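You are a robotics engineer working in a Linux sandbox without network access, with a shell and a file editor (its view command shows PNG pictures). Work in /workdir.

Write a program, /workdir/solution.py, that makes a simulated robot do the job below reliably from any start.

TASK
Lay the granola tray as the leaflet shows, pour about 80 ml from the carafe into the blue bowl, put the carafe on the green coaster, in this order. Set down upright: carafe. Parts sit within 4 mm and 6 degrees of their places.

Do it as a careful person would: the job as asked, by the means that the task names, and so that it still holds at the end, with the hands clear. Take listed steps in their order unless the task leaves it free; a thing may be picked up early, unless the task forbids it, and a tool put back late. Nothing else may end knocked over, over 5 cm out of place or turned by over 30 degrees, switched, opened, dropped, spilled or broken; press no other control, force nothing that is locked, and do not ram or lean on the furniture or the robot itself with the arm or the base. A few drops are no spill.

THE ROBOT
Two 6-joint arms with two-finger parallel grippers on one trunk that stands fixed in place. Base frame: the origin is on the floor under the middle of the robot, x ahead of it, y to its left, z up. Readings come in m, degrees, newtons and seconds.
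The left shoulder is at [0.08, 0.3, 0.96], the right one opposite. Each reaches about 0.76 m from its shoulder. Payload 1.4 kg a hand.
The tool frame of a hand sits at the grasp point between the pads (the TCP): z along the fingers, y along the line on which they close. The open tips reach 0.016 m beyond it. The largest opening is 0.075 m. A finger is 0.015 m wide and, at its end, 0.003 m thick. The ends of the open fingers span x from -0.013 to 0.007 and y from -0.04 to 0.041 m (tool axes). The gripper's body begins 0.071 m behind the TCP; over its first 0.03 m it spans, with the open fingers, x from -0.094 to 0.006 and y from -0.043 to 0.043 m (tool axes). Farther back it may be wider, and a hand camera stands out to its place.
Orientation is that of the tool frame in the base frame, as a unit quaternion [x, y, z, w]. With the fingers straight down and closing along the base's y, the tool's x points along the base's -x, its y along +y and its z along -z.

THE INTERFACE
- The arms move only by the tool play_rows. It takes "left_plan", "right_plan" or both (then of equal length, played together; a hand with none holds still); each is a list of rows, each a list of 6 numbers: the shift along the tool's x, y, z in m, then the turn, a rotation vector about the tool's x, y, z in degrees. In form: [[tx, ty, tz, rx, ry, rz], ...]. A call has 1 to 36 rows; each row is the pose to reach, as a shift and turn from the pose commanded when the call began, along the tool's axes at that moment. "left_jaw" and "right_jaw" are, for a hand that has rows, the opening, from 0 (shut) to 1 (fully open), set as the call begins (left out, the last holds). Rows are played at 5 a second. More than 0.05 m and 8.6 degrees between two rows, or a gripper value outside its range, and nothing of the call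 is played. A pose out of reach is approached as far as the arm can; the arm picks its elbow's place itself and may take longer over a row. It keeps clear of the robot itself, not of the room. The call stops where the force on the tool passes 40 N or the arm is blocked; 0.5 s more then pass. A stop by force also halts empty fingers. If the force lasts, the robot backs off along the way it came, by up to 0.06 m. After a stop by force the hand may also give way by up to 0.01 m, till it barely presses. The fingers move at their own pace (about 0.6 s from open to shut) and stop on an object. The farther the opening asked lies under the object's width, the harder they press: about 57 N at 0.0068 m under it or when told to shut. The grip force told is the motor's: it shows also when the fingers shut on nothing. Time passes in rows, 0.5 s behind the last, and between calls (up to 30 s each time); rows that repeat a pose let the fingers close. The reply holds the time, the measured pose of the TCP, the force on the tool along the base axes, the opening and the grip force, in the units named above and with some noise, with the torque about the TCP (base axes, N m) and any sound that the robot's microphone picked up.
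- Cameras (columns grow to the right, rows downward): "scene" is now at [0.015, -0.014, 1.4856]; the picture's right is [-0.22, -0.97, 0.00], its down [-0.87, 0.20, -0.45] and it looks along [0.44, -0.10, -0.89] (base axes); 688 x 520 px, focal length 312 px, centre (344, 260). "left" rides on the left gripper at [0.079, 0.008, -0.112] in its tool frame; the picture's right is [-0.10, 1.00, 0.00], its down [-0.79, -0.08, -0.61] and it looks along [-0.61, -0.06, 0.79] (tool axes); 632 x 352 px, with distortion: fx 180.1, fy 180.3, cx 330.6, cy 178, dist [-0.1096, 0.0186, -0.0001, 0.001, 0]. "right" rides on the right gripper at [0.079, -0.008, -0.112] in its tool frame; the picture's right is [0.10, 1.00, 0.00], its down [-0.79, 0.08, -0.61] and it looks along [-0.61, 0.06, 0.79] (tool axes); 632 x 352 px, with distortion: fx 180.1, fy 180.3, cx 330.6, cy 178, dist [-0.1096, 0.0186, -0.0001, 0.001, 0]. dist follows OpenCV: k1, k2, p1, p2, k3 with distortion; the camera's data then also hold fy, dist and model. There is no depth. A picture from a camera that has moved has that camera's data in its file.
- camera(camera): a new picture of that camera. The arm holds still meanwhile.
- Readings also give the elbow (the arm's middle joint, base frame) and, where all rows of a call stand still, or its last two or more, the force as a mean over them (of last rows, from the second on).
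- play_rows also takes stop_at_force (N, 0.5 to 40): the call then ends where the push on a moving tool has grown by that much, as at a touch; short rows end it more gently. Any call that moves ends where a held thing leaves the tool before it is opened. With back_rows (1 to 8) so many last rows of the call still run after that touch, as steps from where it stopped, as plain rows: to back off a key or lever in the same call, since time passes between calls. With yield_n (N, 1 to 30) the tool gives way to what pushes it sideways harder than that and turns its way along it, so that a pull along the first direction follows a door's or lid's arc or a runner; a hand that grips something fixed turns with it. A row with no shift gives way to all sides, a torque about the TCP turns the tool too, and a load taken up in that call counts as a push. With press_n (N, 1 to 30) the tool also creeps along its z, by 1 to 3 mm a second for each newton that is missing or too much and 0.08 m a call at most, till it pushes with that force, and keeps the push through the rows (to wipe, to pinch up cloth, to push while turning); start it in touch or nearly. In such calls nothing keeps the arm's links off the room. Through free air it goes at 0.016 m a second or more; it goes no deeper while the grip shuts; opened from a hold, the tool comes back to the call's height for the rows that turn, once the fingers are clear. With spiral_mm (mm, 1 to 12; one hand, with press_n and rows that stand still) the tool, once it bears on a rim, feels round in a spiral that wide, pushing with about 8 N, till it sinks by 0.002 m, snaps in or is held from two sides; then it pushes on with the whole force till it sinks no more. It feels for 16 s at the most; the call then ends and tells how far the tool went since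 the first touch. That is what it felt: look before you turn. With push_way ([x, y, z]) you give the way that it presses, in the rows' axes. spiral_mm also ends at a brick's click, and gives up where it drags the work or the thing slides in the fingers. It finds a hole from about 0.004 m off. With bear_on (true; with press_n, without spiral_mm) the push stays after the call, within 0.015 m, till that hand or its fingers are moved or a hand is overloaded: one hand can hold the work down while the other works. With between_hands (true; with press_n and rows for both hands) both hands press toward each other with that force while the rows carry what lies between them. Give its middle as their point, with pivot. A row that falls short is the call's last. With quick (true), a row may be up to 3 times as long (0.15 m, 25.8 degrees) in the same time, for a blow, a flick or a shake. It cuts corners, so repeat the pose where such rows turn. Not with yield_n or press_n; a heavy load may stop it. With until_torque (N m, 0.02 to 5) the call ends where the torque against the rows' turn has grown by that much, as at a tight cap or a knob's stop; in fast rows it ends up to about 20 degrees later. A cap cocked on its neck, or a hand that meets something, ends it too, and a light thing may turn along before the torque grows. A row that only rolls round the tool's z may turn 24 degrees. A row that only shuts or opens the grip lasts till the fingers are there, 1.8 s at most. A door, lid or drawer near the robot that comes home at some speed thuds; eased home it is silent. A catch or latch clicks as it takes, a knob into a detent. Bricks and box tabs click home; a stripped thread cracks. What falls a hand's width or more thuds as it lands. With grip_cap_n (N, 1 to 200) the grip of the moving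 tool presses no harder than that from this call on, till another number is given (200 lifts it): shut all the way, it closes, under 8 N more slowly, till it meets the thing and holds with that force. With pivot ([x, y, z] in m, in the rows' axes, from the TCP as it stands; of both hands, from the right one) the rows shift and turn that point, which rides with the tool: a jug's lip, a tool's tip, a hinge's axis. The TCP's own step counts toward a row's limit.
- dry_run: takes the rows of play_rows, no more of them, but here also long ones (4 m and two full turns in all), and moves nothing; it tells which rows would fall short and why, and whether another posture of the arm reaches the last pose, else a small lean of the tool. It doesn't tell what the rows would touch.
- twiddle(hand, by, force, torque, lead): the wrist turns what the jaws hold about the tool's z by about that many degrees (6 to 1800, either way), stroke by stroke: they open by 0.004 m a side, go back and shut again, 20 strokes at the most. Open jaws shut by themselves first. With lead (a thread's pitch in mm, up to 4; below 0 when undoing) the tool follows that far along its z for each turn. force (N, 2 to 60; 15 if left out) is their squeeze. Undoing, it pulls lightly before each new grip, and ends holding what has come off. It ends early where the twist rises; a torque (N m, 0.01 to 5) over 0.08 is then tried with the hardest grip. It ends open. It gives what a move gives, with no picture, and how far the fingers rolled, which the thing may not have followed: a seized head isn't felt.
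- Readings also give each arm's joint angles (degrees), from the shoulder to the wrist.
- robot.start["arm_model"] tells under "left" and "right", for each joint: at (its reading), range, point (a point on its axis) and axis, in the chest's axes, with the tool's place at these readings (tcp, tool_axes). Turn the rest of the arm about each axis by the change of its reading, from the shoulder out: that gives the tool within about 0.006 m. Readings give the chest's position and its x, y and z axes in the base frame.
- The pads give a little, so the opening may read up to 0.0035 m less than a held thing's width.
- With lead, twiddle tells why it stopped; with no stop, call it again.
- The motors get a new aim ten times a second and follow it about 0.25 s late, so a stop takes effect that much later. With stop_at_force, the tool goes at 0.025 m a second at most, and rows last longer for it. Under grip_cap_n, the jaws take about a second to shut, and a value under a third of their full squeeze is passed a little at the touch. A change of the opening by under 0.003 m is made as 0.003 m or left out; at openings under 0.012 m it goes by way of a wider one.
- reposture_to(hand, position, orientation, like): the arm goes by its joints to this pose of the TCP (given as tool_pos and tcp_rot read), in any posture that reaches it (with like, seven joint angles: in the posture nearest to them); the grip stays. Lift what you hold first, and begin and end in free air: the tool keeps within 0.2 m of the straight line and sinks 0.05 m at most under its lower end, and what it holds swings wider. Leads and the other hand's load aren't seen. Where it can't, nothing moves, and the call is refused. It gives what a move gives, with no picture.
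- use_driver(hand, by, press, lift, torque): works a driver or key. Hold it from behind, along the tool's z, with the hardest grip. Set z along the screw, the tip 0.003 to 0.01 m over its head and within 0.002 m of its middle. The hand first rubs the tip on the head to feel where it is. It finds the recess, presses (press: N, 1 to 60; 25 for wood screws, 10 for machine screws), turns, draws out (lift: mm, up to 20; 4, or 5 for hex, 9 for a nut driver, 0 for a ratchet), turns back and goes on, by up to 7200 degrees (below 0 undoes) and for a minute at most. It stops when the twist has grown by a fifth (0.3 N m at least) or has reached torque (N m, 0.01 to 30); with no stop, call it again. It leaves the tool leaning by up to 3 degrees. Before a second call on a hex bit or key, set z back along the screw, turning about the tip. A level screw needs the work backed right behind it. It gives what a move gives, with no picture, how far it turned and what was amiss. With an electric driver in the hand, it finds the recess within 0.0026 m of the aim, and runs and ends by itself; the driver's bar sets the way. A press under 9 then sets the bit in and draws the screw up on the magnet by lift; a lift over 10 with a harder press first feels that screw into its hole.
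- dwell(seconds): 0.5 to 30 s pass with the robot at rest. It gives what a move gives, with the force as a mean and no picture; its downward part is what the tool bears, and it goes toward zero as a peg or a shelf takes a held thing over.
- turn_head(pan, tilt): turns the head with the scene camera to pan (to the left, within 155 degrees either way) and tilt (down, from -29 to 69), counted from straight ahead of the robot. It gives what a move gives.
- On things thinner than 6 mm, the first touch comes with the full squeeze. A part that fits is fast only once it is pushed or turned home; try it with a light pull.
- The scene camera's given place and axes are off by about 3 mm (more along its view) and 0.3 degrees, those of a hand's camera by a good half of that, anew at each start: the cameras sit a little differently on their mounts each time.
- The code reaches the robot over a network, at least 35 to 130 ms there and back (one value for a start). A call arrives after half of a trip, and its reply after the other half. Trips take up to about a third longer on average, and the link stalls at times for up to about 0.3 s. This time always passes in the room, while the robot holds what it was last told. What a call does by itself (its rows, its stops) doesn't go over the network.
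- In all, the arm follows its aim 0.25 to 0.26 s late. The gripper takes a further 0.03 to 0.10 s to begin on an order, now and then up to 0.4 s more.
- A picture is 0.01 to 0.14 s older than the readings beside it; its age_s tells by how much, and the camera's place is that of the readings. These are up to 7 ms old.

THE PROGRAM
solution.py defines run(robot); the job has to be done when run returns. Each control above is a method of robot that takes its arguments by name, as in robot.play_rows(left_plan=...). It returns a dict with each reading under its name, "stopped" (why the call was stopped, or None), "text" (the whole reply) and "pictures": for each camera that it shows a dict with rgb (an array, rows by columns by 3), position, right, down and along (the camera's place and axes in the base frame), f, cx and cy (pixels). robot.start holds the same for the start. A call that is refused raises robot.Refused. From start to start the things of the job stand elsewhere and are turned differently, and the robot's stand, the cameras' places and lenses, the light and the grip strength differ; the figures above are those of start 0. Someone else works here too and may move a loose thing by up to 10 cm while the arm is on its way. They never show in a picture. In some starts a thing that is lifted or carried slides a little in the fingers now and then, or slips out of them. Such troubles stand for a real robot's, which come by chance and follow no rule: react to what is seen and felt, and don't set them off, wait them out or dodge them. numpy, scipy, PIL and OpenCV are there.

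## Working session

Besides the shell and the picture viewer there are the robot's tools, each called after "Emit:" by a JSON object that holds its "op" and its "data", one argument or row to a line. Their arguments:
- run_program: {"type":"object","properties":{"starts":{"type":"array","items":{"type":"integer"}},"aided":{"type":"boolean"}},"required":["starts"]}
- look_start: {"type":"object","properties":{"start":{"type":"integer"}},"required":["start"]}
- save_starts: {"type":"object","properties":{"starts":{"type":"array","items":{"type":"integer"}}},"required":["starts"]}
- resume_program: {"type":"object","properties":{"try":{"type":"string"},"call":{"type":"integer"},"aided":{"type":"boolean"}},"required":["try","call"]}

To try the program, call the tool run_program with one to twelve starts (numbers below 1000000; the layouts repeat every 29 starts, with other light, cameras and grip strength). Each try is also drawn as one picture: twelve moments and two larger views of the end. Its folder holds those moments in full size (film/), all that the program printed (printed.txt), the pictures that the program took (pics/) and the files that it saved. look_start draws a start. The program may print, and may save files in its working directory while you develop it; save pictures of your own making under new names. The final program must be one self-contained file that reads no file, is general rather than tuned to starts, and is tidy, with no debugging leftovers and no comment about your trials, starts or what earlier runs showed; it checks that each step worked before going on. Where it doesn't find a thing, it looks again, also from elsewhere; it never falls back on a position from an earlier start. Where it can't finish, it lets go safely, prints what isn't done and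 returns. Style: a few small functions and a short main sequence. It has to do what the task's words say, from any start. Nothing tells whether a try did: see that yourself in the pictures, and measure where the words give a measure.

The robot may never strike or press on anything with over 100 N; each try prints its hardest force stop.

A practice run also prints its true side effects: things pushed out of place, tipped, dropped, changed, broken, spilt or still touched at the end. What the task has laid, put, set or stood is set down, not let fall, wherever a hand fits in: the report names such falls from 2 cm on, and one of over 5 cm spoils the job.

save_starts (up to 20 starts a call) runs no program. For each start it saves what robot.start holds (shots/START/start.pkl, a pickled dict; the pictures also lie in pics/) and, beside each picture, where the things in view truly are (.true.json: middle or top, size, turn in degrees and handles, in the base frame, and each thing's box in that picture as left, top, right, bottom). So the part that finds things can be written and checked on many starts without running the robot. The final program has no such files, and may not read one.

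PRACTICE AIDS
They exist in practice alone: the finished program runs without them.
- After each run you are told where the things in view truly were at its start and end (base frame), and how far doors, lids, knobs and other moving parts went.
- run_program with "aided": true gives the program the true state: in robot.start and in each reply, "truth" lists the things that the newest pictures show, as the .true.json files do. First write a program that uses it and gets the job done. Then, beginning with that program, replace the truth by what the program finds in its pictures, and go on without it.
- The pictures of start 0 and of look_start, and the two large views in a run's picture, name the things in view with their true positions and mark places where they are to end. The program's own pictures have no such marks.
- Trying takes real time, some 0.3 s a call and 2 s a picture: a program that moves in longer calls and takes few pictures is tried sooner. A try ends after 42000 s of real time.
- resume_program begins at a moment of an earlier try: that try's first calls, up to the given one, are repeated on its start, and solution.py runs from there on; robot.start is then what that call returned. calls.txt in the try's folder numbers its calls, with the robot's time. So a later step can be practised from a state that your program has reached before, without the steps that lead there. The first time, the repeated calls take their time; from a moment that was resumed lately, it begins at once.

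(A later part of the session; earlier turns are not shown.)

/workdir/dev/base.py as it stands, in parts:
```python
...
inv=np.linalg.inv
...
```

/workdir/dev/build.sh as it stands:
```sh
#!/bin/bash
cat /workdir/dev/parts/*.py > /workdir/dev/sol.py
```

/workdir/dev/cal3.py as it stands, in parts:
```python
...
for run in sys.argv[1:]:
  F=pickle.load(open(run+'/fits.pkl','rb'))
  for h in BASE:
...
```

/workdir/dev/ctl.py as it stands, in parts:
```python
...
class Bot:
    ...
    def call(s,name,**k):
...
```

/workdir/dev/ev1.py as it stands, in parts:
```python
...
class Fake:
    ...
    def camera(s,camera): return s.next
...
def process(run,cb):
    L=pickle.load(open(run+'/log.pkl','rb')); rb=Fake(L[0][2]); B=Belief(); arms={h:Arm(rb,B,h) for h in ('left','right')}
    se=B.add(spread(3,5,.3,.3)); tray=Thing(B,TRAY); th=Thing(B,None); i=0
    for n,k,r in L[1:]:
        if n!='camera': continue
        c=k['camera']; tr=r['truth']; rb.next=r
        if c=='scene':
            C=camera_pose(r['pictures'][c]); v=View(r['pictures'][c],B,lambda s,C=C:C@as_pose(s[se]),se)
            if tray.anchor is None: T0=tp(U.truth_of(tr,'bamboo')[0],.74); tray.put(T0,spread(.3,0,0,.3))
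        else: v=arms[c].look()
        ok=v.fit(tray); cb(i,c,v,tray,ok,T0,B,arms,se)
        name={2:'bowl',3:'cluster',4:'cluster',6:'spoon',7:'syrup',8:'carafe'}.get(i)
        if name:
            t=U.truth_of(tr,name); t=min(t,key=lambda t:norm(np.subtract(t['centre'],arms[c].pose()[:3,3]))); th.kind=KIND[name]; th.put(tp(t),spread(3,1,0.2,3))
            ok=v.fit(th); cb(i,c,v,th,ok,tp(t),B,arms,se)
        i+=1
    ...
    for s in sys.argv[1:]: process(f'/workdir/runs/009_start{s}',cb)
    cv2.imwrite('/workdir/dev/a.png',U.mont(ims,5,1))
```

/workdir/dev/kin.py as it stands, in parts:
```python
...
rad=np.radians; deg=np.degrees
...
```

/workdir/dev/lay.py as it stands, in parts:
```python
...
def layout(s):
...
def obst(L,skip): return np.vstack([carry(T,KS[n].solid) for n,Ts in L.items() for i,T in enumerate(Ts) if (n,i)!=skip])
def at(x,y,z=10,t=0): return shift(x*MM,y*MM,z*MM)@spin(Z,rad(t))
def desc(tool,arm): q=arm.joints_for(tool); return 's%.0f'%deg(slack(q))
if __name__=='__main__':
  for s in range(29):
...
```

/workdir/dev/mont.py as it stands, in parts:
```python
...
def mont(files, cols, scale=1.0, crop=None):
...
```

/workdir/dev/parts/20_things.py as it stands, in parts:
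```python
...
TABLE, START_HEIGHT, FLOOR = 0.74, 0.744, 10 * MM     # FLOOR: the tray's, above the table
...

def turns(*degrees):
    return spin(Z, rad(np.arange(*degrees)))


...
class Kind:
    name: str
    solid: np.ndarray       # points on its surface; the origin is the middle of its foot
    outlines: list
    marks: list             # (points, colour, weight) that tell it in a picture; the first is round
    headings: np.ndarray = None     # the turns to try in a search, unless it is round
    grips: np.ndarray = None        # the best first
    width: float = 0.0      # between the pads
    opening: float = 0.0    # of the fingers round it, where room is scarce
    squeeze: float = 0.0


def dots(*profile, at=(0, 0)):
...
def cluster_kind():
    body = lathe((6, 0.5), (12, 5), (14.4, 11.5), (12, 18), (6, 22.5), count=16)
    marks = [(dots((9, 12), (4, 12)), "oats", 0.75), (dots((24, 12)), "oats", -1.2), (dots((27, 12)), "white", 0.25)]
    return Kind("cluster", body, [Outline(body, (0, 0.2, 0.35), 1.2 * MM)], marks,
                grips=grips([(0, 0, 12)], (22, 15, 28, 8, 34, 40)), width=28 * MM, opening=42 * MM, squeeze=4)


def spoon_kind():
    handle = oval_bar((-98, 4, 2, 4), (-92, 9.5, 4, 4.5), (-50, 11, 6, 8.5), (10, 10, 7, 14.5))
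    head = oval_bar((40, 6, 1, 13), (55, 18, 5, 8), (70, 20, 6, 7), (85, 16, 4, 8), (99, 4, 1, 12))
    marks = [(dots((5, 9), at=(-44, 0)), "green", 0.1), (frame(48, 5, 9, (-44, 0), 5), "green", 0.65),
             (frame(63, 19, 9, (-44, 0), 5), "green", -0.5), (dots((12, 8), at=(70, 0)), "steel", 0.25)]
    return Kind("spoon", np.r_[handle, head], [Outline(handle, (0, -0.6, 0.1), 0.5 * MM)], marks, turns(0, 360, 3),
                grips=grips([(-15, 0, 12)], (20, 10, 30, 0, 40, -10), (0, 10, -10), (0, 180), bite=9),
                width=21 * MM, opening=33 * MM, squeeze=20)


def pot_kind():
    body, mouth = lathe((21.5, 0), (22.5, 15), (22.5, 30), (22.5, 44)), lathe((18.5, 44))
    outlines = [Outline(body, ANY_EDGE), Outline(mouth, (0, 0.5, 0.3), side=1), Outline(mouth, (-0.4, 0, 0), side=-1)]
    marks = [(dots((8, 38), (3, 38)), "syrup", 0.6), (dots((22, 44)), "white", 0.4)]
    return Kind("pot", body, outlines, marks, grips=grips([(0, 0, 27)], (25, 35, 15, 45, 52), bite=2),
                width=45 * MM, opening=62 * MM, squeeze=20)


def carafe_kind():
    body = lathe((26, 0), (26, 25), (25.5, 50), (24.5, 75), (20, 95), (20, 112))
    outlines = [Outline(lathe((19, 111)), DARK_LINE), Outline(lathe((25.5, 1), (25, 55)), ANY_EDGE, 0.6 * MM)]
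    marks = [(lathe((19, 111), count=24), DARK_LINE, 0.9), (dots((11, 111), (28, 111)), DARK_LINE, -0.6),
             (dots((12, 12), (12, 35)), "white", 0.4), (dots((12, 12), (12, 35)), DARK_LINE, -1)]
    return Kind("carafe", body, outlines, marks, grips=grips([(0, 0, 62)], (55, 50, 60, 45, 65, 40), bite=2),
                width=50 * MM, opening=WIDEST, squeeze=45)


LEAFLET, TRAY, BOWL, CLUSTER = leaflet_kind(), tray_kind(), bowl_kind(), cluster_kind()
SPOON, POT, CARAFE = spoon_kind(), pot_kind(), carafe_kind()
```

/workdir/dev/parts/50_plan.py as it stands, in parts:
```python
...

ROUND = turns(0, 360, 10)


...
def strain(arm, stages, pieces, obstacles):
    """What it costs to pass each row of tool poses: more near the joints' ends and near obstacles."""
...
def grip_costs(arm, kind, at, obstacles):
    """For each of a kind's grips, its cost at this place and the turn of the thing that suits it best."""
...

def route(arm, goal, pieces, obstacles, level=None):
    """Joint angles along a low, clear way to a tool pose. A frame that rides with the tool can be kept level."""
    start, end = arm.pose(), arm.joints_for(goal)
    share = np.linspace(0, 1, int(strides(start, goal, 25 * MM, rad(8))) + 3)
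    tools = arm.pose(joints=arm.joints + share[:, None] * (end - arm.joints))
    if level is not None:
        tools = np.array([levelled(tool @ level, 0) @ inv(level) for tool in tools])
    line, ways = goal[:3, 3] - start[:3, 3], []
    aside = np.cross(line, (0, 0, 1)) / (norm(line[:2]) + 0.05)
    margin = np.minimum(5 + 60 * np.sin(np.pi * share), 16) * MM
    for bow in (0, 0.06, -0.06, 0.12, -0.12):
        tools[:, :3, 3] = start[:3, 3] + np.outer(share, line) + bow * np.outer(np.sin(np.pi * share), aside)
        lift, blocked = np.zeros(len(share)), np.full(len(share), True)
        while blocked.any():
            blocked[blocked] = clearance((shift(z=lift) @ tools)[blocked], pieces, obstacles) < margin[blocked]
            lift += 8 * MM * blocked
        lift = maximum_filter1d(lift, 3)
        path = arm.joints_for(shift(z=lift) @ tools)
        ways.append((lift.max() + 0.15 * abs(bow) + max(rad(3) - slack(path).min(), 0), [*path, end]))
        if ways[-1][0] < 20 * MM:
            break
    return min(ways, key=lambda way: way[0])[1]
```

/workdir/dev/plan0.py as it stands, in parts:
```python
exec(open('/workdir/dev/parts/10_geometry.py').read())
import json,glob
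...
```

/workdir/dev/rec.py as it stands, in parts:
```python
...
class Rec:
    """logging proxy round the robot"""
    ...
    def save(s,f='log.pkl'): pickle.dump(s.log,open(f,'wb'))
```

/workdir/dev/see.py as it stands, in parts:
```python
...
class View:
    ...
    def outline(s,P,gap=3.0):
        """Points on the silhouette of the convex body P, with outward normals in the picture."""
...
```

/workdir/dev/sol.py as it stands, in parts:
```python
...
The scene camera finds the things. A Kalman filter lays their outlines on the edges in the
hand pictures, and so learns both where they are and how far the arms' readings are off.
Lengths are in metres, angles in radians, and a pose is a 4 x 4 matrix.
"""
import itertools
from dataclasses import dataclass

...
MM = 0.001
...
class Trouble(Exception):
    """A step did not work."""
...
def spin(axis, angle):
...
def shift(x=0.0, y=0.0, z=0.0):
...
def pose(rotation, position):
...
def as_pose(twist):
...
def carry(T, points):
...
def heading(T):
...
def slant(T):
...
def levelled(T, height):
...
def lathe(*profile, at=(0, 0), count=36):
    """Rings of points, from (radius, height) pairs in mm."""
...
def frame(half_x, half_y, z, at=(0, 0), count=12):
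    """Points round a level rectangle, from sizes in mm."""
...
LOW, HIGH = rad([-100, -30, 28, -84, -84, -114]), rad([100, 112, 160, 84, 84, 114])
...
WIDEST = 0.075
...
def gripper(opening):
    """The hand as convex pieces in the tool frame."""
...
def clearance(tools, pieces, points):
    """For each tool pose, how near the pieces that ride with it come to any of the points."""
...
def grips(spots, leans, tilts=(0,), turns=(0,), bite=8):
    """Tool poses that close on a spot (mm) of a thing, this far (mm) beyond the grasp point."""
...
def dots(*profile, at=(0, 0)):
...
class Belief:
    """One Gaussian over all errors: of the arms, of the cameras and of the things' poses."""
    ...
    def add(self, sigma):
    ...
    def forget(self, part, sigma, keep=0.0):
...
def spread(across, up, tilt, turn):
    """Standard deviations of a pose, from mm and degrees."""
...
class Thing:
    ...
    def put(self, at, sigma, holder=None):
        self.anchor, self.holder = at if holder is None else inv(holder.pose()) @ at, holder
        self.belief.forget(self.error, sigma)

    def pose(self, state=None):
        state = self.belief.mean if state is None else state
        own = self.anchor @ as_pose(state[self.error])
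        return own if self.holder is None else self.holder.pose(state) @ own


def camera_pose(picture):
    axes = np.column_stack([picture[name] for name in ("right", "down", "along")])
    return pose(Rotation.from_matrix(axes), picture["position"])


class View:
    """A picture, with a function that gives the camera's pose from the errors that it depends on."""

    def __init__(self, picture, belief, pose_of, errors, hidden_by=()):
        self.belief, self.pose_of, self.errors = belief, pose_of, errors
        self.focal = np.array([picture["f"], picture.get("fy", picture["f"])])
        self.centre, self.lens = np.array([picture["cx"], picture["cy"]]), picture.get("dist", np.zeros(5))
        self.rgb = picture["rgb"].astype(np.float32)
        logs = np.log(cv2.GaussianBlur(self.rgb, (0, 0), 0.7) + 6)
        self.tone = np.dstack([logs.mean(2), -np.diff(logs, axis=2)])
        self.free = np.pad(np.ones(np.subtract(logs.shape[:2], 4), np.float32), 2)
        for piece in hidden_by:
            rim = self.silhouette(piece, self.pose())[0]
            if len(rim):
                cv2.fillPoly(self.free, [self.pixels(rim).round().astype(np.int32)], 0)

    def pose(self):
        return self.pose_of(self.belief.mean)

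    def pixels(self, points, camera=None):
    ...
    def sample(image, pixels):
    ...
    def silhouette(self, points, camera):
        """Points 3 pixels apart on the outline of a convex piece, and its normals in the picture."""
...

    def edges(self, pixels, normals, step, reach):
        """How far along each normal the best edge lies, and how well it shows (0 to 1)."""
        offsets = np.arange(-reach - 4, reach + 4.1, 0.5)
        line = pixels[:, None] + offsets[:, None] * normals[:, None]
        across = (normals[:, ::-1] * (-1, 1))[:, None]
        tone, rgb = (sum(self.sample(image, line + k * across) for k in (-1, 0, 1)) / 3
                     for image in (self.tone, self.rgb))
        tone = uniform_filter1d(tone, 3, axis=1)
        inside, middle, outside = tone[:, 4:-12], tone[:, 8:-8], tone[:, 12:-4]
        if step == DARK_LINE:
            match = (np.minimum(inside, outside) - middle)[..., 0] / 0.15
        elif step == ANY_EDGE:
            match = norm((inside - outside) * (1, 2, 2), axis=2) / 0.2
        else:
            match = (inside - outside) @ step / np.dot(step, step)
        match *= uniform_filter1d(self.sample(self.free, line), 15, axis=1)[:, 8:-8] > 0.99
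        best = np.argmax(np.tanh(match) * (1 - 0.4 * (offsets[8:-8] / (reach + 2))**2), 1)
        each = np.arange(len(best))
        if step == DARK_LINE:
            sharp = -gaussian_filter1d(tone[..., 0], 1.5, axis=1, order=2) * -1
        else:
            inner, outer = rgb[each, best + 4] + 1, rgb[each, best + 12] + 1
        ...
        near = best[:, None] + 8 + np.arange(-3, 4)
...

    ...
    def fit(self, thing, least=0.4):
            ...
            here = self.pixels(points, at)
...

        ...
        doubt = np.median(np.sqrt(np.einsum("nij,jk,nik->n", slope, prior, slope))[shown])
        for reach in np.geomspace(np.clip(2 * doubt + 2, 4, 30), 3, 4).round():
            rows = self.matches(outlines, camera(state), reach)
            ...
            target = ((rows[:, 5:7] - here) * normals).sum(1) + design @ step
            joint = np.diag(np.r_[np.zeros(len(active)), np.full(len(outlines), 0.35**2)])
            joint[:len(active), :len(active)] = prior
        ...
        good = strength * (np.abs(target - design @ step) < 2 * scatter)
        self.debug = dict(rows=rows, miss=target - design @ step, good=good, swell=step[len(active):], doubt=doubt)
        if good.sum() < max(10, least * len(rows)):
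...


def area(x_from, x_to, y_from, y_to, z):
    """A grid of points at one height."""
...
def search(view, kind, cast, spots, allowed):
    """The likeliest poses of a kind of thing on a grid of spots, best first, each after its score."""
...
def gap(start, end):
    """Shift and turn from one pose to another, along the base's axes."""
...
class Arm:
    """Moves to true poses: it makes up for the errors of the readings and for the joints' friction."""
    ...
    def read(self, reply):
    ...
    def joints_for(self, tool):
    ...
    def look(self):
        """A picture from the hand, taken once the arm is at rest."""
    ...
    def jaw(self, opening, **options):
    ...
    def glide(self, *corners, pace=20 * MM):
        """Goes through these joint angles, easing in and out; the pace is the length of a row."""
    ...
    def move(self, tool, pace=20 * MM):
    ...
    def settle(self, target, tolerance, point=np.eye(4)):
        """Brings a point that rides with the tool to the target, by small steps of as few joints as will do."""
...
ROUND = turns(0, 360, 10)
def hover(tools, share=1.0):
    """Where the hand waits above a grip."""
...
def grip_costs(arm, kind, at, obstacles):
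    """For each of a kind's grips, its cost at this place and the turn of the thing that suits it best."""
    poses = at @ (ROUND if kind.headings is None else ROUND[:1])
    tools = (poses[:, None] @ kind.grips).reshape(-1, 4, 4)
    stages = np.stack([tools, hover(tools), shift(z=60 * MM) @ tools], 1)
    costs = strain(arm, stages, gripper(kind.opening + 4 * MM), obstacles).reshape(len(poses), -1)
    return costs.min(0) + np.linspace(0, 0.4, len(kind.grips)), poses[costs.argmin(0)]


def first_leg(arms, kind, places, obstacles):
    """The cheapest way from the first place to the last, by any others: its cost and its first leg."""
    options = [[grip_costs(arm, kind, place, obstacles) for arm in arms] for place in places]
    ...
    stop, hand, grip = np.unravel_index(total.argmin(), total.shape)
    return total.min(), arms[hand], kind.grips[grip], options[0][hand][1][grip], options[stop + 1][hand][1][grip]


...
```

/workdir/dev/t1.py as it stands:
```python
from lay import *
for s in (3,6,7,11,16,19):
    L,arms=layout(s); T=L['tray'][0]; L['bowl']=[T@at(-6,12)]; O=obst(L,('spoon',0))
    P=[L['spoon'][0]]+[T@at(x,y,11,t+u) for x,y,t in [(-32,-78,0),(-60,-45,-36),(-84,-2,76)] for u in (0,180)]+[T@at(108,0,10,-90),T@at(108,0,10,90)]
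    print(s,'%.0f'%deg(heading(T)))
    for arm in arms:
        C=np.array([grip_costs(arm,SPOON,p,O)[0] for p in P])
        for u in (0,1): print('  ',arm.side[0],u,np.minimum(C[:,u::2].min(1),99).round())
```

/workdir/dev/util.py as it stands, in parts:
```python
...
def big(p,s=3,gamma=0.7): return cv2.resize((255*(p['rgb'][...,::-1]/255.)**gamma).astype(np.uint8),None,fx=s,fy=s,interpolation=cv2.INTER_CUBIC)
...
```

```bash
cd /workdir/dev; python - <<'E'
p='parts/20_things.py'; s=open(p).read()
s=s.replace("grips([(-15, 0, 12)], (20, 10, 30, 0, 40, -10), (0, 10, -10), (0, 180), bite=9)","grips([(-15, 0, 12), (-55, 0, 11)], (20, 10, 30, 0, 40), (0, 10, -10), (0, 180), bite=9)")
open(p,'w').write(s)
p='lay.py'; s=open(p).read()
s=s.replace("[(-32,-78,0),(-60,-45,-36),(-84,-2,76)]","[(-32,-82,0),(-52,-58,-26),(-86,-4,72)]")
open(p,'w').write(s)
E
./build.sh; sed -i 's/\[(-32,-78,0),(-60,-45,-36),(-84,-2,76)\]/[(-32,-82,0),(-52,-58,-26),(-86,-4,72)]/' t1.py; cat >> t1.py <<'E'
from scipy.spatial import cKDTree
F=np.vstack([frame(144,109,10,count=100),lathe((51,10),at=(-6,12),count=200),lathe((28.5,10),at=(-108,68),count=100),frame(28.5,109,10,(108,0),100)])[:,:2]
tr=cKDTree(F); a,b=[o for o in (SPOON.solid[:48],SPOON.solid[48:])]
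S=np.vstack([np.linspace(SPOON.solid[:-12],SPOON.solid[12:],8).reshape(-1,3)])
for t in range(0,360,15):
    P=np.array([at(x,y,10,t) for x in range(-130,70,4) for y in range(-100,100,4)]); W=carry(P,S[::3])
    ok=(np.abs(W[...,0]).max(1)<.144)&(np.abs(W[...,1]).max(1)<.109); P=P[ok]; W=W[ok]
    d=tr.query(W[...,:2])[0].min(1); i=d.argmax()
    if d[i]>.002: print(t,P[i][:2,3]*1e3,'%.0f'%(d[i]*1e3),end='; ')
E
python t1.py;  python lay.py 0.15 | cut -d'|' -f1,6 | tr '\n' ' '
```

```text
3 -97
   l 0 [99.  1.  2.  7.  2.  0. 99. 99.  1.]
   l 1 [99.  2.  1.  2.  7. 99.  0.  1. 99.]
   r 0 [99. 99.  1. 99.  2. 99. 99. 99.  2.]
   r 1 [ 0.  1. 99.  2. 99. 99. 99.  2. 99.]
6 171
   l 0 [99. 99.  1. 99.  2. 99. 99. 99.  1.]
   l 1 [99.  1. 99.  2. 99. 99. 99.  1. 99.]
   r 0 [ 0. 99.  1. 99.  2. 99. 15.  1. 99.]
   r 1 [99.  1. 99.  2. 99. 15. 99. 99.  1.]
7 -89
   l 0 [99.  1. 99.  0. 34.  0. 99. 99.  3.]
   l 1 [99. 99.  1. 34.  0. 99.  0.  3. 99.]
   r 0 [99. 99.  1. 99.  2.  0. 99. 99.  1.]
   r 1 [ 0.  1. 99.  2. 99. 99.  0.  1. 99.]
11 -87
   l 0 [99.  1. 99.  0. 17.  0. 99. 99. 99.]
   l 1 [99. 99.  1. 17.  0. 99.  0. 99. 99.]
   r 0 [99. 99.  1. 99.  2.  0. 99. 99.  1.]
   r 1 [ 0.  1. 99.  2. 99. 99.  0.  1. 99.]
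16 13
   l 0 [99.  1. 99.  0. 99. 99. 16.  2. 99.]
   l 1 [99. 99.  1. 99.  0. 16. 99. 99.  2.]
   r 0 [ 0.  1. 99.  0. 99.  0. 99. 99. 99.]
   r 1 [99. 99.  1. 99.  0. 99.  0. 99. 99.]
19 17
   l 0 [99.  1. 99.  0. 99. 99. 16.  2. 99.]
   l 1 [99. 99.  1. 99.  0. 16. 99. 99.  2.]
   r 0 [99.  1. 99.  0. 99.  0. 99. 99. 99.]
   r 1 [ 0. 99.  1. 99.  0. 99.  0. 99. 99.]
0 [-34. -64.] 12; 15 [-26. -68.] 5; 30 [-54. -16.] 3; 45 [-46. -28.] 3; 60 [-86.  16.] 4; 75 [-74.   4.] 3; 150 [-46. -44.] 7; 165 [-30. -60.] 14; 180 [-30. -64.] 12; 195 [-26. -64.] 6; 210 [-50. -16.] 3; 225 [-50. -32.] 3; 240 [-82.  16.] 6; 255 [-78.   4.] 6; 300 [-66. -16.] 2; 315 [-66. -32.] 4; 330 [-46. -44.] 8; 345 [-34. -56.] 12; 0 | R20:4  1 | R10:10 L20:6  2 | R10:4  3 | R31:10 L20:5  4 | R10:4  5 | R20:4  6 | R30:11 L22:6  7 | R14:12 L22:7  8 | R14:10 L30:6  9 | R10:4  10 | R10:4  11 | R20:14 L20:10 R14:6  12 | R0:5  13 | R10:4  14 | R14:10 L20:6  15 | R10:4  16 | R20:30 L14:26 L30:7  17 | R20:4  18 | R14:5  19 | R22:10 L30:6  20 | R10:4  21 | R10:5  22 | R20:5  23 | R10:4  24 | R20:4  25 | R20:4  26 | R10:5  27 | R10:5  28 | R20:4  
```

```bash
cd /workdir/dev; python - <<'E'
p='parts/20_things.py'; s=open(p).read()
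s=s.replace("(20, 10, 30, 0, 40), (0, 10, -10), (0, 180), bite=9)","(20, 10, 30, 0, 40, -10), (0, 10, -10), (0, 180), bite=9)")
open(p,'w').write(s)
p='parts/50_plan.py'; s=open(p).read()
a=s.index("        lift, blocked = np.zeros"); b=s.index("        path = arm.joints_for(shift(z=lift)")
s=s[:a]+"        lift = maximum_filter1d(lift_over(tools, pieces, obstacles, margin), 3)\n"+s[b:]
s=s.replace('''def route(''','''def lift_over(tools, pieces, obstacles, margin):
    """How far each tool pose has to rise to clear the obstacles."""
    lift, blocked = np.zeros(len(tools)), np.full(len(tools), True)
    while blocked.any():
        gaps = np.full(len(tools), np.inf)
        gaps[blocked] = clearance((shift(z=lift) @ tools)[blocked], pieces, obstacles)
        blocked = gaps < margin
        lift += 4 * MM * blocked
    return lift


def route(''')
s+='''def tipped(bowl, way, side, tilts):
    """Poses of the carafe with its lip over the bowl. It pours toward `way`, over its own `side`."""
    return (shift(*bowl[:3, 3]) @ spin(Z, way) @ shift(-20 * MM, 0, 60 * MM) @ spin(Y, tilts)
            @ shift(-LIP_RADIUS, 0, -LIP_HEIGHT) @ spin(Z, -side))


def pour_plan(arm, grip, bowl, obstacles):
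    """The cheapest way to pour with this grip: its cost, the way that the milk runs and the carafe's side."""
    tilts, options = rad([88, 70, 50, 25, 0]), []
    rise = shift(z=np.cos(tilts)**2 * 110 * MM)
    pieces = gripper(CARAFE.width)
    for side in rad(np.arange(-90, 91, 15)):
        poses = rise @ tipped(bowl, rad(np.arange(0, 360, 10))[:, None], side, tilts)
        lip = carry(tipped(bowl, 0, side, tilts[0]), np.array([[np.cos(side), np.sin(side), 0]]) * LIP_RADIUS + (0, 0, LIP_HEIGHT))
        stream = lip + np.outer(np.linspace(0, 1, 8), (15 * MM, 0, -50 * MM))
        dry = clearance(tipped(bowl, 0, side, tilts[:3]) @ grip, pieces, stream).min()
        costs = strain(arm, poses @ grip, pieces, obstacles) + 5 * np.exp((8 * MM - dry) / (3 * MM))
        options.append((costs.min(), rad(10 * costs.argmin()), side))
    return min(options)


'''
s=s.replace("ROUND = turns(0, 360, 10)","ROUND = turns(0, 360, 10)\nLIP_RADIUS, LIP_HEIGHT = 19 * MM, 112 * MM")
open(p,'w').write(s)
E
./build.sh; cat > t2.py <<'E'
from lay import *
for s in range(29):
    L,arms=layout(s); T=L['tray'][0]; L['bowl']=[T@at(-6,12)]; L['pot']=[T@at(-108,68)]; L['spoon']=[T@at(108,0,10,90)]; O=obst(L,('carafe',0)); line=str(s)
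    for arm in arms[1:]:
        a=grip_costs(arm,CARAFE,L['carafe'][0],O)[0]; b=grip_costs(arm,CARAFE,T@at(-100,-65,12),O)[0]
        for i in (3,1,0,2,4):
            g=CARAFE.grips[i]; c,w,sd=pour_plan(arm,g,L['bowl'][0],O); line+=' | %.0f: %.0f %.0f p%.1f w%.0f s%.0f'%(deg(np.arccos(-g[2,2])),min(a[i],99),min(b[i],99),min(c,99),deg(w),deg(sd))
    if s%2==0 or s in (3,5,11): print(line)
E
time python t2.py
```

```text
0 | 45: 0 0 p2.1 w300 s-15 | 50: 0 0 p1.1 w300 s-15 | 55: 0 0 p0.4 w300 s-15 | 60: 0 0 p0.2 w310 s-15 | 65: 0 0 p0.2 w90 s15
2 | 45: 0 0 p2.3 w300 s-15 | 50: 0 0 p0.8 w310 s-15 | 55: 0 0 p0.4 w310 s-15 | 60: 0 0 p0.2 w310 s-15 | 65: 0 0 p0.2 w90 s15
3 | 45: 0 99 p51.8 w320 s-60 | 50: 0 0 p32.3 w320 s-60 | 55: 0 0 p5.7 w130 s45 | 60: 0 0 p4.1 w130 s45 | 65: 0 0 p2.8 w320 s-45
4 | 45: 0 0 p2.5 w110 s15 | 50: 0 0 p0.8 w310 s-15 | 55: 0 0 p0.4 w310 s-15 | 60: 0 0 p0.2 w320 s-15 | 65: 0 0 p0.2 w330 s-15
5 | 45: 0 0 p2.9 w300 s-15 | 50: 0 0 p1.3 w300 s-15 | 55: 0 0 p0.6 w300 s-15 | 60: 0 0 p0.5 w300 s-15 | 65: 0 0 p0.3 w310 s-15
6 | 45: 0 0 p2.6 w110 s15 | 50: 0 0 p0.8 w110 s15 | 55: 0 0 p0.4 w110 s15 | 60: 0 0 p0.2 w100 s15 | 65: 0 1 p0.2 w90 s15
8 | 45: 0 0 p4.5 w310 s-30 | 50: 0 0 p2.5 w120 s30 | 55: 0 0 p1.0 w320 s-30 | 60: 0 0 p0.5 w120 s15 | 65: 0 0 p0.4 w120 s15
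10 | 45: 0 0 p3.1 w120 s15 | 50: 0 0 p1.2 w310 s-15 | 55: 0 0 p0.5 w110 s15 | 60: 0 0 p0.3 w110 s15 | 65: 0 0 p0.3 w320 s-15
11 | 45: 0 0 p3.0 w110 s15 | 50: 0 0 p1.2 w300 s-15 | 55: 0 0 p0.5 w100 s15 | 60: 0 0 p0.3 w100 s15 | 65: 0 0 p0.3 w310 s-15
12 | 45: 0 0 p2.0 w110 s15 | 50: 0 0 p1.1 w310 s-15 | 55: 0 0 p0.4 w100 s15 | 60: 0 0 p0.2 w330 s-15 | 65: 0 1 p0.2 w90 s15
14 | 45: 0 0 p3.5 w130 s15 | 50: 0 0 p1.6 w130 s15 | 55: 0 0 p1.0 w130 s15 | 60: 0 0 p0.6 w330 s-15 | 65: 0 0 p0.3 w120 s15
16 | 45: 0 0 p4.5 w130 s30 | 50: 0 0 p2.5 w320 s-30 | 55: 0 0 p1.0 w120 s30 | 60: 0 0 p0.3 w320 s-15 | 65: 0 0 p0.3 w120 s15
18 | 45: 0 0 p1.1 w120 s0 | 50: 0 0 p0.6 w330 s0 | 55: 0 0 p0.4 w330 s0 | 60: 0 0 p0.2 w340 s-15 | 65: 1 0 p0.2 w100 s15
20 | 45: 0 0 p1.3 w310 s0 | 50: 0 0 p0.5 w100 s0 | 55: 0 0 p0.4 w320 s-15 | 60: 0 0 p0.2 w90 s15 | 65: 0 1 p0.2 w330 s-15
22 | 45: 0 0 p2.5 w330 s-15 | 50: 0 0 p1.3 w330 s-15 | 55: 0 0 p0.5 w330 s-15 | 60: 0 0 p0.3 w130 s15 | 65: 0 0 p0.2 w120 s15
24 | 45: 0 0 p4.7 w320 s-30 | 50: 0 0 p2.8 w120 s30 | 55: 0 0 p0.8 w320 s-15 | 60: 0 0 p0.3 w120 s15 | 65: 0 0 p0.3 w320 s-15
26 | 45: 0 0 p2.0 w320 s-15 | 50: 0 0 p1.0 w320 s-15 | 55: 0 0 p0.3 w320 s-15 | 60: 0 0 p0.3 w120 s15 | 65: 1 0 p0.2 w110 s15
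28 | 45: 0 0 p2.4 w300 s-15 | 50: 0 0 p1.1 w300 s-15 | 55: 0 0 p0.6 w100 s15 | 60: 0 0 p0.2 w100 s15 | 65: 0 0 p0.3 w310 s-15
real	0m7.908s
user	0m7.986s
sys	0m0.092s
```

```bash
cd /workdir/dev; python - <<'E'
p='parts/20_things.py'; s=open(p).read()
s=s.replace("(55, 50, 60, 45, 65, 40), bite=2)","(60, 55, 65, 50), bite=2)")
s=s.replace('''def turns(*degrees):''','''def on_tray(x, y, z=0, turn=0):
    return shift(x * MM, y * MM, FLOOR + z * MM) @ spin(Z, rad(turn))


# The places that the leaflet shows, in the tray's frame.
BOWL_PLACE, POT_PLACE, SPOON_PLACE = on_tray(-6, 12), on_tray(-108, 68), on_tray(108, 0, turn=90)
CLUSTER_PLACES = [on_tray(-6, 31.6, 4), on_tray(-23, 2.2, 4), on_tray(11, 2.2, 4)]
COASTER = on_tray(-100, -65, 2)


def turns(*degrees):''')
s=s.replace('''    squeeze: float = 0.0
''','''    squeeze: float = 0.0
    rests: tuple = ()       # where it can wait on the tray for another grip or the other hand
''')
s=s.replace("opening=42 * MM, squeeze=4)","opening=42 * MM, squeeze=4,\n                rests=[COASTER])")
s=s.replace("opening=33 * MM, squeeze=20)","opening=33 * MM, squeeze=25,\n                rests=[on_tray(x, y, 1, turn + back) for back in (0, 180)\n                       for x, y, turn in ((-32, -80, 0), (-46, -52, -24), (-80, 0, 73))])")
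s=s.replace("opening=62 * MM, squeeze=20)","opening=62 * MM, squeeze=20, rests=[COASTER])")
s=s.replace("opening=WIDEST, squeeze=45)","opening=WIDEST, squeeze=45, rests=[on_tray(40, -78), on_tray(46, 80)])")
open(p,'w').write(s)

p='parts/30_seeing.py'; s=open(p).read()
s=s.replace('''        self.belief.forget(self.error, sigma)
''','''        self.belief.forget(self.error, sigma * (1, 1, 1, 1, 1, self.kind.headings is not None))

    def loosen(self, sigma):
        self.put(self.pose(), sigma, self.holder)
''')
a=s.index("        self.free = np.pad("); b=s.index("    def pose(self):\n        return self.pose_of")
s=s[:a]+'''        self.free = np.pad(np.ones(np.subtract(logs.shape[:2], 4), np.float32), 2) * ~self.covered(hidden_by)

'''+s[b:]
s=s.replace('''    def edges(self''','''    def covered(self, pieces):
        mask = np.zeros(self.rgb.shape[:2], np.uint8)
        for piece in pieces:
            rim = self.silhouette(piece, self.pose())[0]
            if len(rim):
                cv2.fillPoly(mask, [self.pixels(rim).round().astype(np.int32)], 1)
        return mask > 0

    def without(self, hidden):
        view = copy.copy(self)
        view.free = self.free * ~hidden
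        return view

    def edges(self''')
s=s.replace('''joint = np.diag(np.r_[np.zeros(len(active)), np.full(len(outlines), 0.35**2)])''','''joint = np.diag(np.r_[np.zeros(len(active)), (0.7 * scatter @ swell / (swell.sum(0) + 1e-6))**2])''')
s=s.replace("        self.debug = dict(","        View.debug = dict(")
s=s.replace("sharp = -gaussian_filter1d(tone[..., 0], 1.5, axis=1, order=2) * -1","sharp = gaussian_filter1d(tone[..., 0], 1.5, axis=1, order=2)")
s=s.replace("for reach in np.geomspace(np.clip(2 * doubt + 2, 4, 30), 3, 4).round():","for reach in np.geomspace(np.clip(2 * doubt + 2, 4, 30), 3, 4 if doubt < 8 else 7).round():")
open(p,'w').write(s)
p='parts/10_geometry.py'; s=open(p).read()
s=s.replace("import itertools\n","import copy\nimport itertools\n")
open(p,'w').write(s)

p='parts/50_plan.py'; s=open(p).read()
s=s.replace('''    """For each of a kind's grips, its cost at this place and the turn of the thing that suits it best."""
    poses = at @ (ROUND if kind.headings is None else ROUND[:1])
    tools = (poses[:, None] @ kind.grips).reshape(-1, 4, 4)''','''    """For each of a kind's grips, its cost at this place and the side of a round thing that suits it best."""
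    sides = ROUND if kind.headings is None else ROUND[:1]
    tools = (at @ sides[:, None] @ kind.grips).reshape(-1, 4, 4)''')
s=s.replace('''.reshape(len(poses), -1)
    return costs.min(0) + np.linspace(0, 0.4, len(kind.grips)), poses[costs.argmin(0)]''','''.reshape(len(sides), -1)
    return costs.min(0) + np.linspace(0, 0.4, len(kind.grips)), sides[costs.argmin(0)]''')
s=s.replace('''    """The cheapest way from the first place to the last, by any others: its cost and its first leg."""''','''    """The cheapest way from the first place to the last, by any others.

    Gives its cost and, of its first leg, the arm, the grip and the thing's pose at the end.
    """''')
s=s.replace('''    return total.min(), arms[hand], kind.grips[grip], options[0][hand][1][grip], options[stop + 1][hand][1][grip]''',
'''    taken, left = options[0][hand][1][grip], options[stop + 1][hand][1][grip]
    return total.min(), arms[hand], taken @ kind.grips[grip], places[stop + 1] @ left @ inv(taken)''')
open(p,'w').write(s)
E
cat > parts/60_table.py <<'E'
# ---------------------------------------------------------------- the table

ROUGH, STANDING, SLID = spread(10, 2, 1, 6), spread(3, 0.5, 0.5, 3), spread(1.5, 3, 4, 3)


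class Table:
    """The robot, and what it knows of the things before it."""

    def __init__(self, robot):
        self.robot, self.belief = robot, Belief()
        self.arms = [Arm(robot, self.belief, side) for side in ("left", "right")]
        self.head_error = self.belief.add(spread(3, 5, 0.3, 0.3))
        self.things = [Thing(self.belief, kind) for kind in (TRAY, LEAFLET, BOWL, *[CLUSTER] * 3, SPOON, POT, CARAFE)]
        self.tray, self.leaflet, self.bowl, *self.clusters, self.spoon, self.pot, self.carafe = self.things

    def others(self, thing=None):
        return [other for other in self.things if other is not thing and other.anchor is not None]

    def obstacles(self, but=None):
        return np.vstack([np.zeros((0, 3))] + [other.points() for other in self.others(but)])

    def see(self, view, thing):
        """Fits a thing to a picture, as far as the things before it let it show."""
        eye = view.pose()[:3, 3]
        nearer = [other for other in self.others(thing) if other.kind.grips is not None and
                  (thing is self.tray or other.distance(eye) < thing.distance(eye))]
        hidden = view.covered([outline for other in nearer for outline in other.pieces()])
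        if thing.kind is CLUSTER and thing.distance(self.bowl.pose()[:3, 3]) < 50 * MM:
            wall = view.covered(self.bowl.pieces()) & ~view.covered([carry(self.bowl.pose(), lathe((57, 48)))])
            hidden = wall | view.covered([other.points() for other in nearer if other is not self.bowl])
        return view.without(hidden).fit(thing)

    def head_view(self, pan=0, tilt=62):
        self.robot.turn_head(pan=pan, tilt=tilt)
        picture = self.robot.camera(camera="scene")["pictures"]["scene"]
        return View(picture, self.belief, lambda state: camera_pose(picture) @ as_pose(state[self.head_error]),
                    self.head_error)

    def travel(self, arm, tool):
        arm.glide(*route(arm, tool, gripper(arm.opening), self.obstacles()), pace=35 * MM)

    def park(self, arm):
        if norm(arm.joints - arm.parking) > rad(12):
            here = arm.pose()
            arm.move(shift(z=max(TABLE + 0.2 - here[Z, 3], 0)) @ here, pace=35 * MM)
            self.travel(arm, arm.pose(joints=arm.parking))

    def take_turn(self, arm):
        """Gets the other arm out of the way. An arm's first turn begins with three looks at the tray."""
        for other in self.arms:
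            if other is not arm:
                self.park(other)
        if arm.calibrated:
            return
        middle = self.tray.pose()[:3, 3]
        way = np.arctan2(*(middle - arm.base)[1::-1])
        for lean, turn, height in ((15, 0, 210), (35, 35, 150), (15, -35, 150)):
            tool = shift(*middle) @ spin(Z, way + rad(turn)) @ grips([(-110, 0, height)], [lean])[0]
            self.travel(arm, arm.pose(joints=np.clip(arm.joints_for(tool), LOW + rad(15), HIGH - rad(15))))
            if not self.see(arm.look(), self.tray):
                raise Trouble(f"the {arm.side} hand does not see the tray")
        arm.calibrated = True


def survey(table):
    """Finds all that is not yet on the tray."""
    for arm in table.arms:
        table.park(arm)
    view = table.head_view()
    cast = np.median(view.sample(view.tone, view.pixels(area(0.25, 0.75, -0.7, 0.55, TABLE))), (0, 1))
    taken = []
    for thing in table.things:
        kind = thing.kind
        if thing.holder is None:
            spots = area(0.15, 0.95, -0.8, 0.7, TABLE if kind.grips is None else START_HEIGHT)
            allowed = np.ones(spots.shape[:2], bool)
            if kind is CLUSTER:
                allowed &= spots[..., 1] > -0.2
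            if kind.grips is not None:
                local = carry(inv(table.leaflet.pose()), spots)
                allowed &= (local[..., 0] < -0.02) | (np.abs(local[..., 1]) > 0.3)
            for other in taken:
                if other.kind is kind:
                    allowed &= norm(spots - other.pose()[:3, 3], axis=2) > 25 * MM
            found = search(view, kind, cast, spots, allowed)
            if not found:
                raise Trouble(f"no {kind.name} in sight")
            if thing.anchor is None or all(thing.distance(at[:3, 3]) > 10 * MM for score, at in found if score > 0.7 * found[0][0]):
                thing.put(found[0][1], spread(12, 0, 0, 4) if kind.grips is None else ROUGH)
                if kind.outlines:
                    table.see(view, thing)
        taken.append(thing)


E
cat > parts/70_handle.py <<'E'
# ---------------------------------------------------------------- handling

def pick(table, arm, thing, grip):
    kind = thing.kind
    table.take_turn(arm)
    arm.jaw(kind.opening + 10 * MM)
    table.travel(arm, hover(thing.pose() @ grip))
    thing.loosen(ROUGH if thing.holder is None else STANDING)
    for share in (0.5, 0, None):
        view = arm.look()
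        table.see(view, table.tray)
        if not table.see(view, thing):
            raise Trouble(f"the {kind.name} is not where it was")
        if share == 0:
            arm.jaw(kind.opening)
        if share is not None:
            arm.move(hover(thing.pose() @ grip, share))
        arm.settle(hover(thing.pose() @ grip, share or 0), spread(1.5, 2, 2.5, 2.5))
    arm.jaw(0, grip_cap_n=kind.squeeze)
    if abs(arm.opening - kind.width) > 7 * MM:
        raise Trouble(f"the fingers missed the {kind.name}")
    thing.loosen(spread(2, 0.5, 3, 4))
    table.see(arm.look(), thing)
    thing.put(thing.pose(), SLID, arm)
    arm.move(shift(z=20 * MM) @ arm.pose(), pace=12 * MM)
    check_hold(table, arm, thing)


def check_hold(table, arm, thing):
    """Looks how the thing lies in the fingers and where the hand is over the tray."""
    view = arm.look()
    for doubt in (SLID, 3 * SLID):
        thing.loosen(doubt)
        if table.see(view, thing):
            return table.see(view, table.tray)
    raise Trouble(f"the {thing.kind.name} is no longer seen in the fingers")


def bring(table, arm, thing, at):
    held = thing.within(arm)
    pieces = gripper(arm.opening) + [carry(held, thing.kind.solid)]
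    tool = at @ inv(held)
    tool[Z, 3] += lift_over(tool[None], pieces, table.obstacles(thing), 8 * MM)[0]
    arm.glide(*route(arm, tool, pieces, table.obstacles(thing), held), pace=18 * MM)


def set_down(table, arm, thing, place):
    target = lambda height: shift(z=height) @ table.tray.pose() @ place
    bring(table, arm, thing, target(30 * MM))
    if not check_hold(table, arm, thing):
        raise Trouble("the tray is not where it was")
    for height in (26 * MM, 9 * MM, -0.5 * MM):
        arm.move(target(height) @ inv(thing.within(arm)), pace=10 * MM)
        view = arm.look()
        table.see(view, table.tray)
        table.see(view, thing)
        arm.settle(target(height), spread(0.8, 2, 1.5, 2 if thing.kind is SPOON else 6), thing.within(arm))
    release(arm, thing, table.tray)


def release(arm, thing, support):
    at = levelled(thing.pose(), thing.pose()[Z, 3])
    thing.put(at, spread(2, 1.5, 0.5, 3), support)
    arm.jaw(thing.kind.opening)
    arm.move(hover(arm.pose(), 0.5), pace=12 * MM)
    arm.move(hover(arm.pose(), 0.5))


def misfit(thing, goal):
    way = gap(goal, thing.pose())
    return max(norm(way[:2]) / (2.5 * MM), abs(way[5]) / rad(3) * (thing.kind.headings is not None))


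def lay(table, thing, place):
    kind = thing.kind
    for _ in range(6):
        goal = table.tray.pose() @ place
        if misfit(thing, goal) < 1:
            return
        cost, arm, grip, target = first_leg(table.arms, kind, [thing.pose(), goal], table.obstacles(thing))
        if cost > 6:
            rests = [table.tray.pose() @ rest for rest in kind.rests]
            cost, arm, grip, target = first_leg(table.arms, kind, [thing.pose(), *rests, goal], table.obstacles(thing))
        target = inv(table.tray.pose()) @ target
        pick(table, arm, thing, grip)
        set_down(table, arm, thing, target)
        view = arm.look()
        table.see(view, table.tray)
        table.see(view, thing)
    raise Trouble(f"the {kind.name} is not in its place")


E
python - <<'E'
p='/workdir/dev/parts/30_seeing.py'; s=open(p).read()
s=s.replace('''        return own if self.holder is None else self.holder.pose(state) @ own
''','''        return own if self.holder is None else self.holder.pose(state) @ own

    def within(self, other):
        return inv(other.pose()) @ self.pose()

    def distance(self, point):
        return norm(self.pose()[:2, 3] - point[:2])

    def points(self):
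        return carry(self.pose(), self.kind.solid)

    def pieces(self):
        return [carry(self.pose(), outline.points) for outline in self.kind.outlines]
''')
open(p,'w').write(s)
E
./build.sh
cat > trace.py <<'E'
"""logging round the program: every call, every fit with the truth beside it"""
import sys,pickle,traceback; sys.path.insert(0,'/workdir/dev')
import numpy as np, sol
from rec import Rec
def wrap(robot):
    R=Rec(robot); R.fits=[]; R.events=[]
    fit=sol.View.fit
    def spy(v,th,*a,**k):
        sol.View.debug=None; before=th.pose(); ok=fit(v,th,*a,**k); T=getattr(R,'table',None)
        R.fits.append(dict(call=len(R.log)-1,name=th.kind.name,ok=ok,before=before,pose=th.pose(),cam=v.pose(),debug=sol.View.debug,
            held=isinstance(th.holder,sol.Arm),tray=T.tray.pose() if T else None,sd=np.sqrt(np.diag(th.belief.cov)[th.error]),tools=[a.pose() for a in T.arms] if T else None))
        return ok
    sol.View.fit=spy
    init=sol.Table.__init__
    def made(s,*a,**k): init(s,*a,**k); R.table=s
    sol.Table.__init__=made
    def log(name):
        f=getattr(sol,name)
        def g(*a,**k):
            R.events.append((len(R.log)-1,name,[x.kind.name if isinstance(x,sol.Thing) else x.side if isinstance(x,sol.Arm) else x for x in a if not isinstance(x,sol.Table)]))
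            try: return f(*a,**k)
            except sol.Trouble as e: R.events.append((len(R.log)-1,'TROUBLE '+name,str(e))); raise
        setattr(sol,name,g)
    for n in ('survey','pick','set_down','release','lay'): log(n)
    return R
def go(robot,main):
    R=wrap(robot)
    try: main(R)
    except Exception: print(traceback.format_exc()[-900:])
    finally:
        for n,k,r in R.log:
            if n not in ('camera','start'): r.pop('pictures',None)
        R.save(); pickle.dump((R.fits,R.events),open('fits.pkl','wb'))
E
cat > ../solution.py <<'E'
import sys; sys.path.insert(0,'/workdir/dev')
import importlib.util
spec=importlib.util.spec_from_file_location('mytrace','/workdir/dev/trace.py'); tr=importlib.util.module_from_spec(spec); spec.loader.exec_module(tr)
from sol import *
S=tr.sol
def main(robot):
    t=S.Table(robot); S.survey(t)
    S.lay(t,t.bowl,BOWL_PLACE)
    for c,p in zip(t.clusters,sorted(CLUSTER_PLACES,key=lambda p:-norm((t.tray.pose()@p)[:2,3]-(0.06,0.1)))): S.lay(t,c,p)
    S.lay(t,t.spoon,SPOON_PLACE); S.lay(t,t.pot,POT_PLACE); S.lay(t,t.carafe,COASTER)
    S.survey(t)
def run(robot): tr.go(robot,main)
E
mv trace.py spy.py; sed -i "s#dev/trace.py#dev/spy.py#" ../solution.py
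```

```text
(no output)
```

Emit:
{"op": "run_program", "data": {
  "starts": [18],
  "aided": true
}}

```text
start 18: the program ran to its end; ended at 44 s after 20 calls; force stops 0; side effects: none; picture: runs/011_start18/film.png
truly, at the start (base frame, m): blue bowl middle [0.447, 0.301, 0.768], turned -93.0 degrees; breakfast spoon middle [0.548, -0.352, 0.754], turned 90.0 degrees; syrup pot middle [0.433, -0.423, 0.766], turned 0.0 degrees; large granola cluster middle [0.319, 0.423, 0.755], turned -93.0 degrees; large granola cluster middle [0.295, 0.355, 0.755], turned -43.0 degrees; large granola cluster middle [0.311, 0.284, 0.755], turned 7.0 degrees; bamboo granola tray middle [0.373, -0.019, 0.75], turned 90.0 degrees; carafe middle [0.417, -0.278, 0.8], turned 0.0 degrees; green coaster top [0.437, -0.119, 0.752], turned -90.0 degrees; breakfast parts tray middle [0.39, 0.35, 0.745], turned -93.0 degrees; breakfast fittings tray middle [0.473, -0.352, 0.745], turned 0.0 degrees; breakfast leaflet middle [0.676, 0.083, 0.873], turned -91.0 degrees
truly, at the end (base frame, m): blue bowl middle [0.447, 0.301, 0.768], turned -93.0 degrees; breakfast spoon middle [0.548, -0.352, 0.754], turned 90.0 degrees; syrup pot middle [0.433, -0.423, 0.766], turned 0.0 degrees; large granola cluster middle [0.319, 0.423, 0.755], turned -93.0 degrees; large granola cluster middle [0.295, 0.355, 0.755], turned -43.0 degrees; large granola cluster middle [0.311, 0.284, 0.755], turned 7.0 degrees; bamboo granola tray middle [0.373, -0.019, 0.75], turned 90.0 degrees; carafe middle [0.417, -0.278, 0.8], turned 0.0 degrees; green coaster top [0.437, -0.119, 0.752], turned -90.0 degrees; breakfast parts tray middle [0.39, 0.35, 0.745], turned -93.0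 degrees; breakfast leaflet middle [0.676, 0.083, 0.873], turned -91.0 degrees; breakfast fittings tray middle [0.473, -0.352, 0.745], turned 0.0 degrees
Traceback (most recent call last):
  File "/workdir/dev/spy.py", line 28, in go
    try: main(R)
         ~~~~^^^
  File "solution.py", line 8, in main
    S.lay(t,t.bowl,BOWL_PLACE)
    ~~~~~^^^^^^^^^^^^^^^^^^^^^
  File "/workdir/dev/spy.py", line 21, in g
    try: return f(*a,**k)
                ~^^^^^^^^
  File "/workdir/dev/sol.py", line 927, in lay
    pick(table, arm, thing, grip)
    ~~~~^^^^^^^^^^^^^^^^^^^^^^^^^
  File "/workdir/dev/spy.py", line 21, in g
    try: return f(*a,**k)
                ~^^^^^^^^
  File "/workdir/dev/sol.py", line 855, in pick
    raise Trouble(f"the {kind.name} is not where it was")
sol.Trouble: the bowl is not where it was
```

```bash
cd /workdir/dev; wc -l parts/*; cat > an.py <<'E'
"""an.py RUN [name] [from to]: list the fits; an.py RUN show call[:name] ...: draw them"""
import sys,pickle,glob; sys.path.insert(0,'/workdir/dev')
from sol import *
import util as U
np.set_printoptions(precision=1,suppress=True,linewidth=200)
TN={'tray':'bamboo','bowl':'bowl','cluster':'cluster','spoon':'spoon','pot':'syrup','carafe':'carafe'}
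KS={K.name:K for K in (TRAY,BOWL,CLUSTER,SPOON,POT,CARAFE,LEAFLET)}
def load(run):
    d=sorted(glob.glob(f'/workdir/runs/{run}*'))[-1]; return pickle.load(open(d+'/log.pkl','rb')),*pickle.load(open(d+'/fits.pkl','rb'))
def mid(name,T): return (T@[0,0,{'tray':.01,'bowl':.024,'cluster':.0115,'spoon':.011,'pot':.022,'carafe':.056}[name],1])[:3]
def err(L,f):
    tr=L[f['call']][2].get('truth'); 
    if not tr: return None
    T0=[t for t in tr+L[0][2]['truth'] if 'bamboo' in t['name']][0]; T0=shift(*T0['centre'][:2],.74)@spin(Z,rad(T0['yaw']))
    P=T0@inv(f['tray'])@f['pose'] if f['name']!='tray' else f['pose']; c=mid(f['name'],P); ts=[t for t in tr if TN[f['name']] in t['name'] and 'centre' in t]
    if not ts: return None
    t=min(ts,key=lambda t:norm(c-t['centre'])); return (c-t['centre'])*1e3,(deg(heading(P))-t['yaw']+180)%360-180,deg(slant(P)),t['tilt']
def picture(L,f,S=2,crop=True):
    p=list(L[f['call']][2]['pictures'].values())[0]; v=View(p,Belief(),lambda s:f['cam'],[]); im=U.big(p,S,0.75); K=KS[f['name']]
    for T,col in ((f['before'],(0,0,255)),(f['pose'],(255,0,0))):
        uv=np.vstack([v.pixels(v.silhouette(carry(T,o.points),f['cam'])[0]) for o in K.outlines]); U.dots(im,uv,S,col,1)
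    d=f['debug']
    if d: r=d['rows']; U.dots(im,r[d['good']>.3,5:7],S,(0,255,255),1); U.dots(im,r[(d['good']<=.3)&(r[:,7]>.3),5:7],S,(255,0,255),1)
    if crop and len(uv):
        c=(uv.min(0)+uv.max(0))/2; h=min(max(np.ptp(uv,axis=0).max()/2+20,40),200)*S
        im=cv2.resize(cv2.getRectSubPix(im,(int(2*h),int(2*h)),tuple((c+.5)*S)),(400,400),interpolation=cv2.INTER_AREA)
    cv2.putText(im,'%d %s %s'%(f['call'],f['name'],f['ok']),(5,20),0,.6,(255,255,255),2); return im
if __name__=='__main__':
    L,F,E=load(sys.argv[1]); a=sys.argv[2:]
    if a and a[0] in('show','full'):
        ims=[]
        for x in a[1:]:
            c,_,n=x.partition(':'); fs=[f for f in F if f['call']==int(c) and (f['name']==n if n else f['name']!='tray')]
            ims+=[picture(L,fs[-1],4,True) if a[0]=='show' else picture(L,fs[-1],2,False)]
        cv2.imwrite('/workdir/dev/a.png',U.mont(ims,min(4,len(ims)) if a[0]=='show' else min(2,len(ims)),1 if a[0]=='show' or len(ims)==1 else .7)); sys.exit()
    names=a[0].split(',') if a else TN; lo,hi=(int(a[1]),int(a[2])) if len(a)>2 else (0,9999); out=[]
    for f in F:
        if f['name'] in names and lo<=f['call']<=hi:
            d=f['debug']; e=err(L,f)
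            out.append((f['call'],'%d %s%s %s %s'%(f['call'],f['name'][:4],'*'*f['held'],'%d/%d'%(d['good'].sum(),len(d['good'])) if d else '-','' if f['ok'] else 'FAIL')+(' %s'%e[0]+(' y%.1f'%e[1] if f['name'] in('tray','spoon') else '')+(' t%.0f/%.0f'%e[2:] if max(e[2:])>1 else '') if e and (f['name']!='tray' or f['call']<8) else '')))
    out+=[(c+.5,'== %s %s'%(n,[x for x in r if isinstance(x,str)] if not isinstance(r,str) else r)) for c,n,r in E if lo<=c<=hi and n not in('lay',)]
    print(' | '.join(t for _,t in sorted(out,key=lambda x:x[0])).replace('| ==','\n=='))
E
python an.py 011
```

```text
  151 parts/10_geometry.py
  131 parts/20_things.py
  215 parts/30_seeing.py
   37 parts/35_search.py
  116 parts/40_arm.py
   98 parts/50_plan.py
   94 parts/60_table.py
   92 parts/70_handle.py
  934 total
== survey [] | 6 tray 150/176  [8.1 1.3 0. ] y-0.1 | 6 bowl 34/50  [ 1.1  3.3 -0. ] | 6 clus 23/24  [-3.7  0.   0.5] | 6 clus 23/24  [-3.  -0.1  0.4] | 6 clus 22/24  [-3.3  0.5  0.5] | 6 spoo 31/31  [ 2.3 -1.1  0.9] y0.2 | 6 pot 13/46 FAIL [ 2.4 -0.2  0. ] | 6 cara 42/54  [ 2.1 -1.4 -0. ] 
== pick ['left', 'bowl'] | 8 tray 177/198  | 10 tray 208/241  | 12 tray 173/203  | 15 tray 146/176  | 15 bowl 68/109  [-2.9  3.7  1.4] | 17 tray 153/195  | 17 bowl 59/110  [-2.6  3.9  1.3] | 20 tray 157/204  | 20 bowl 46/117 FAIL [-2.8  4.   1.5] 
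== TROUBLE pick the bowl is not where it was 
== TROUBLE lay the bowl is not where it was
```

```bash
cd /workdir/dev; python an.py 011 full 15 17 20 12:tray
```

```text
(no output)
```

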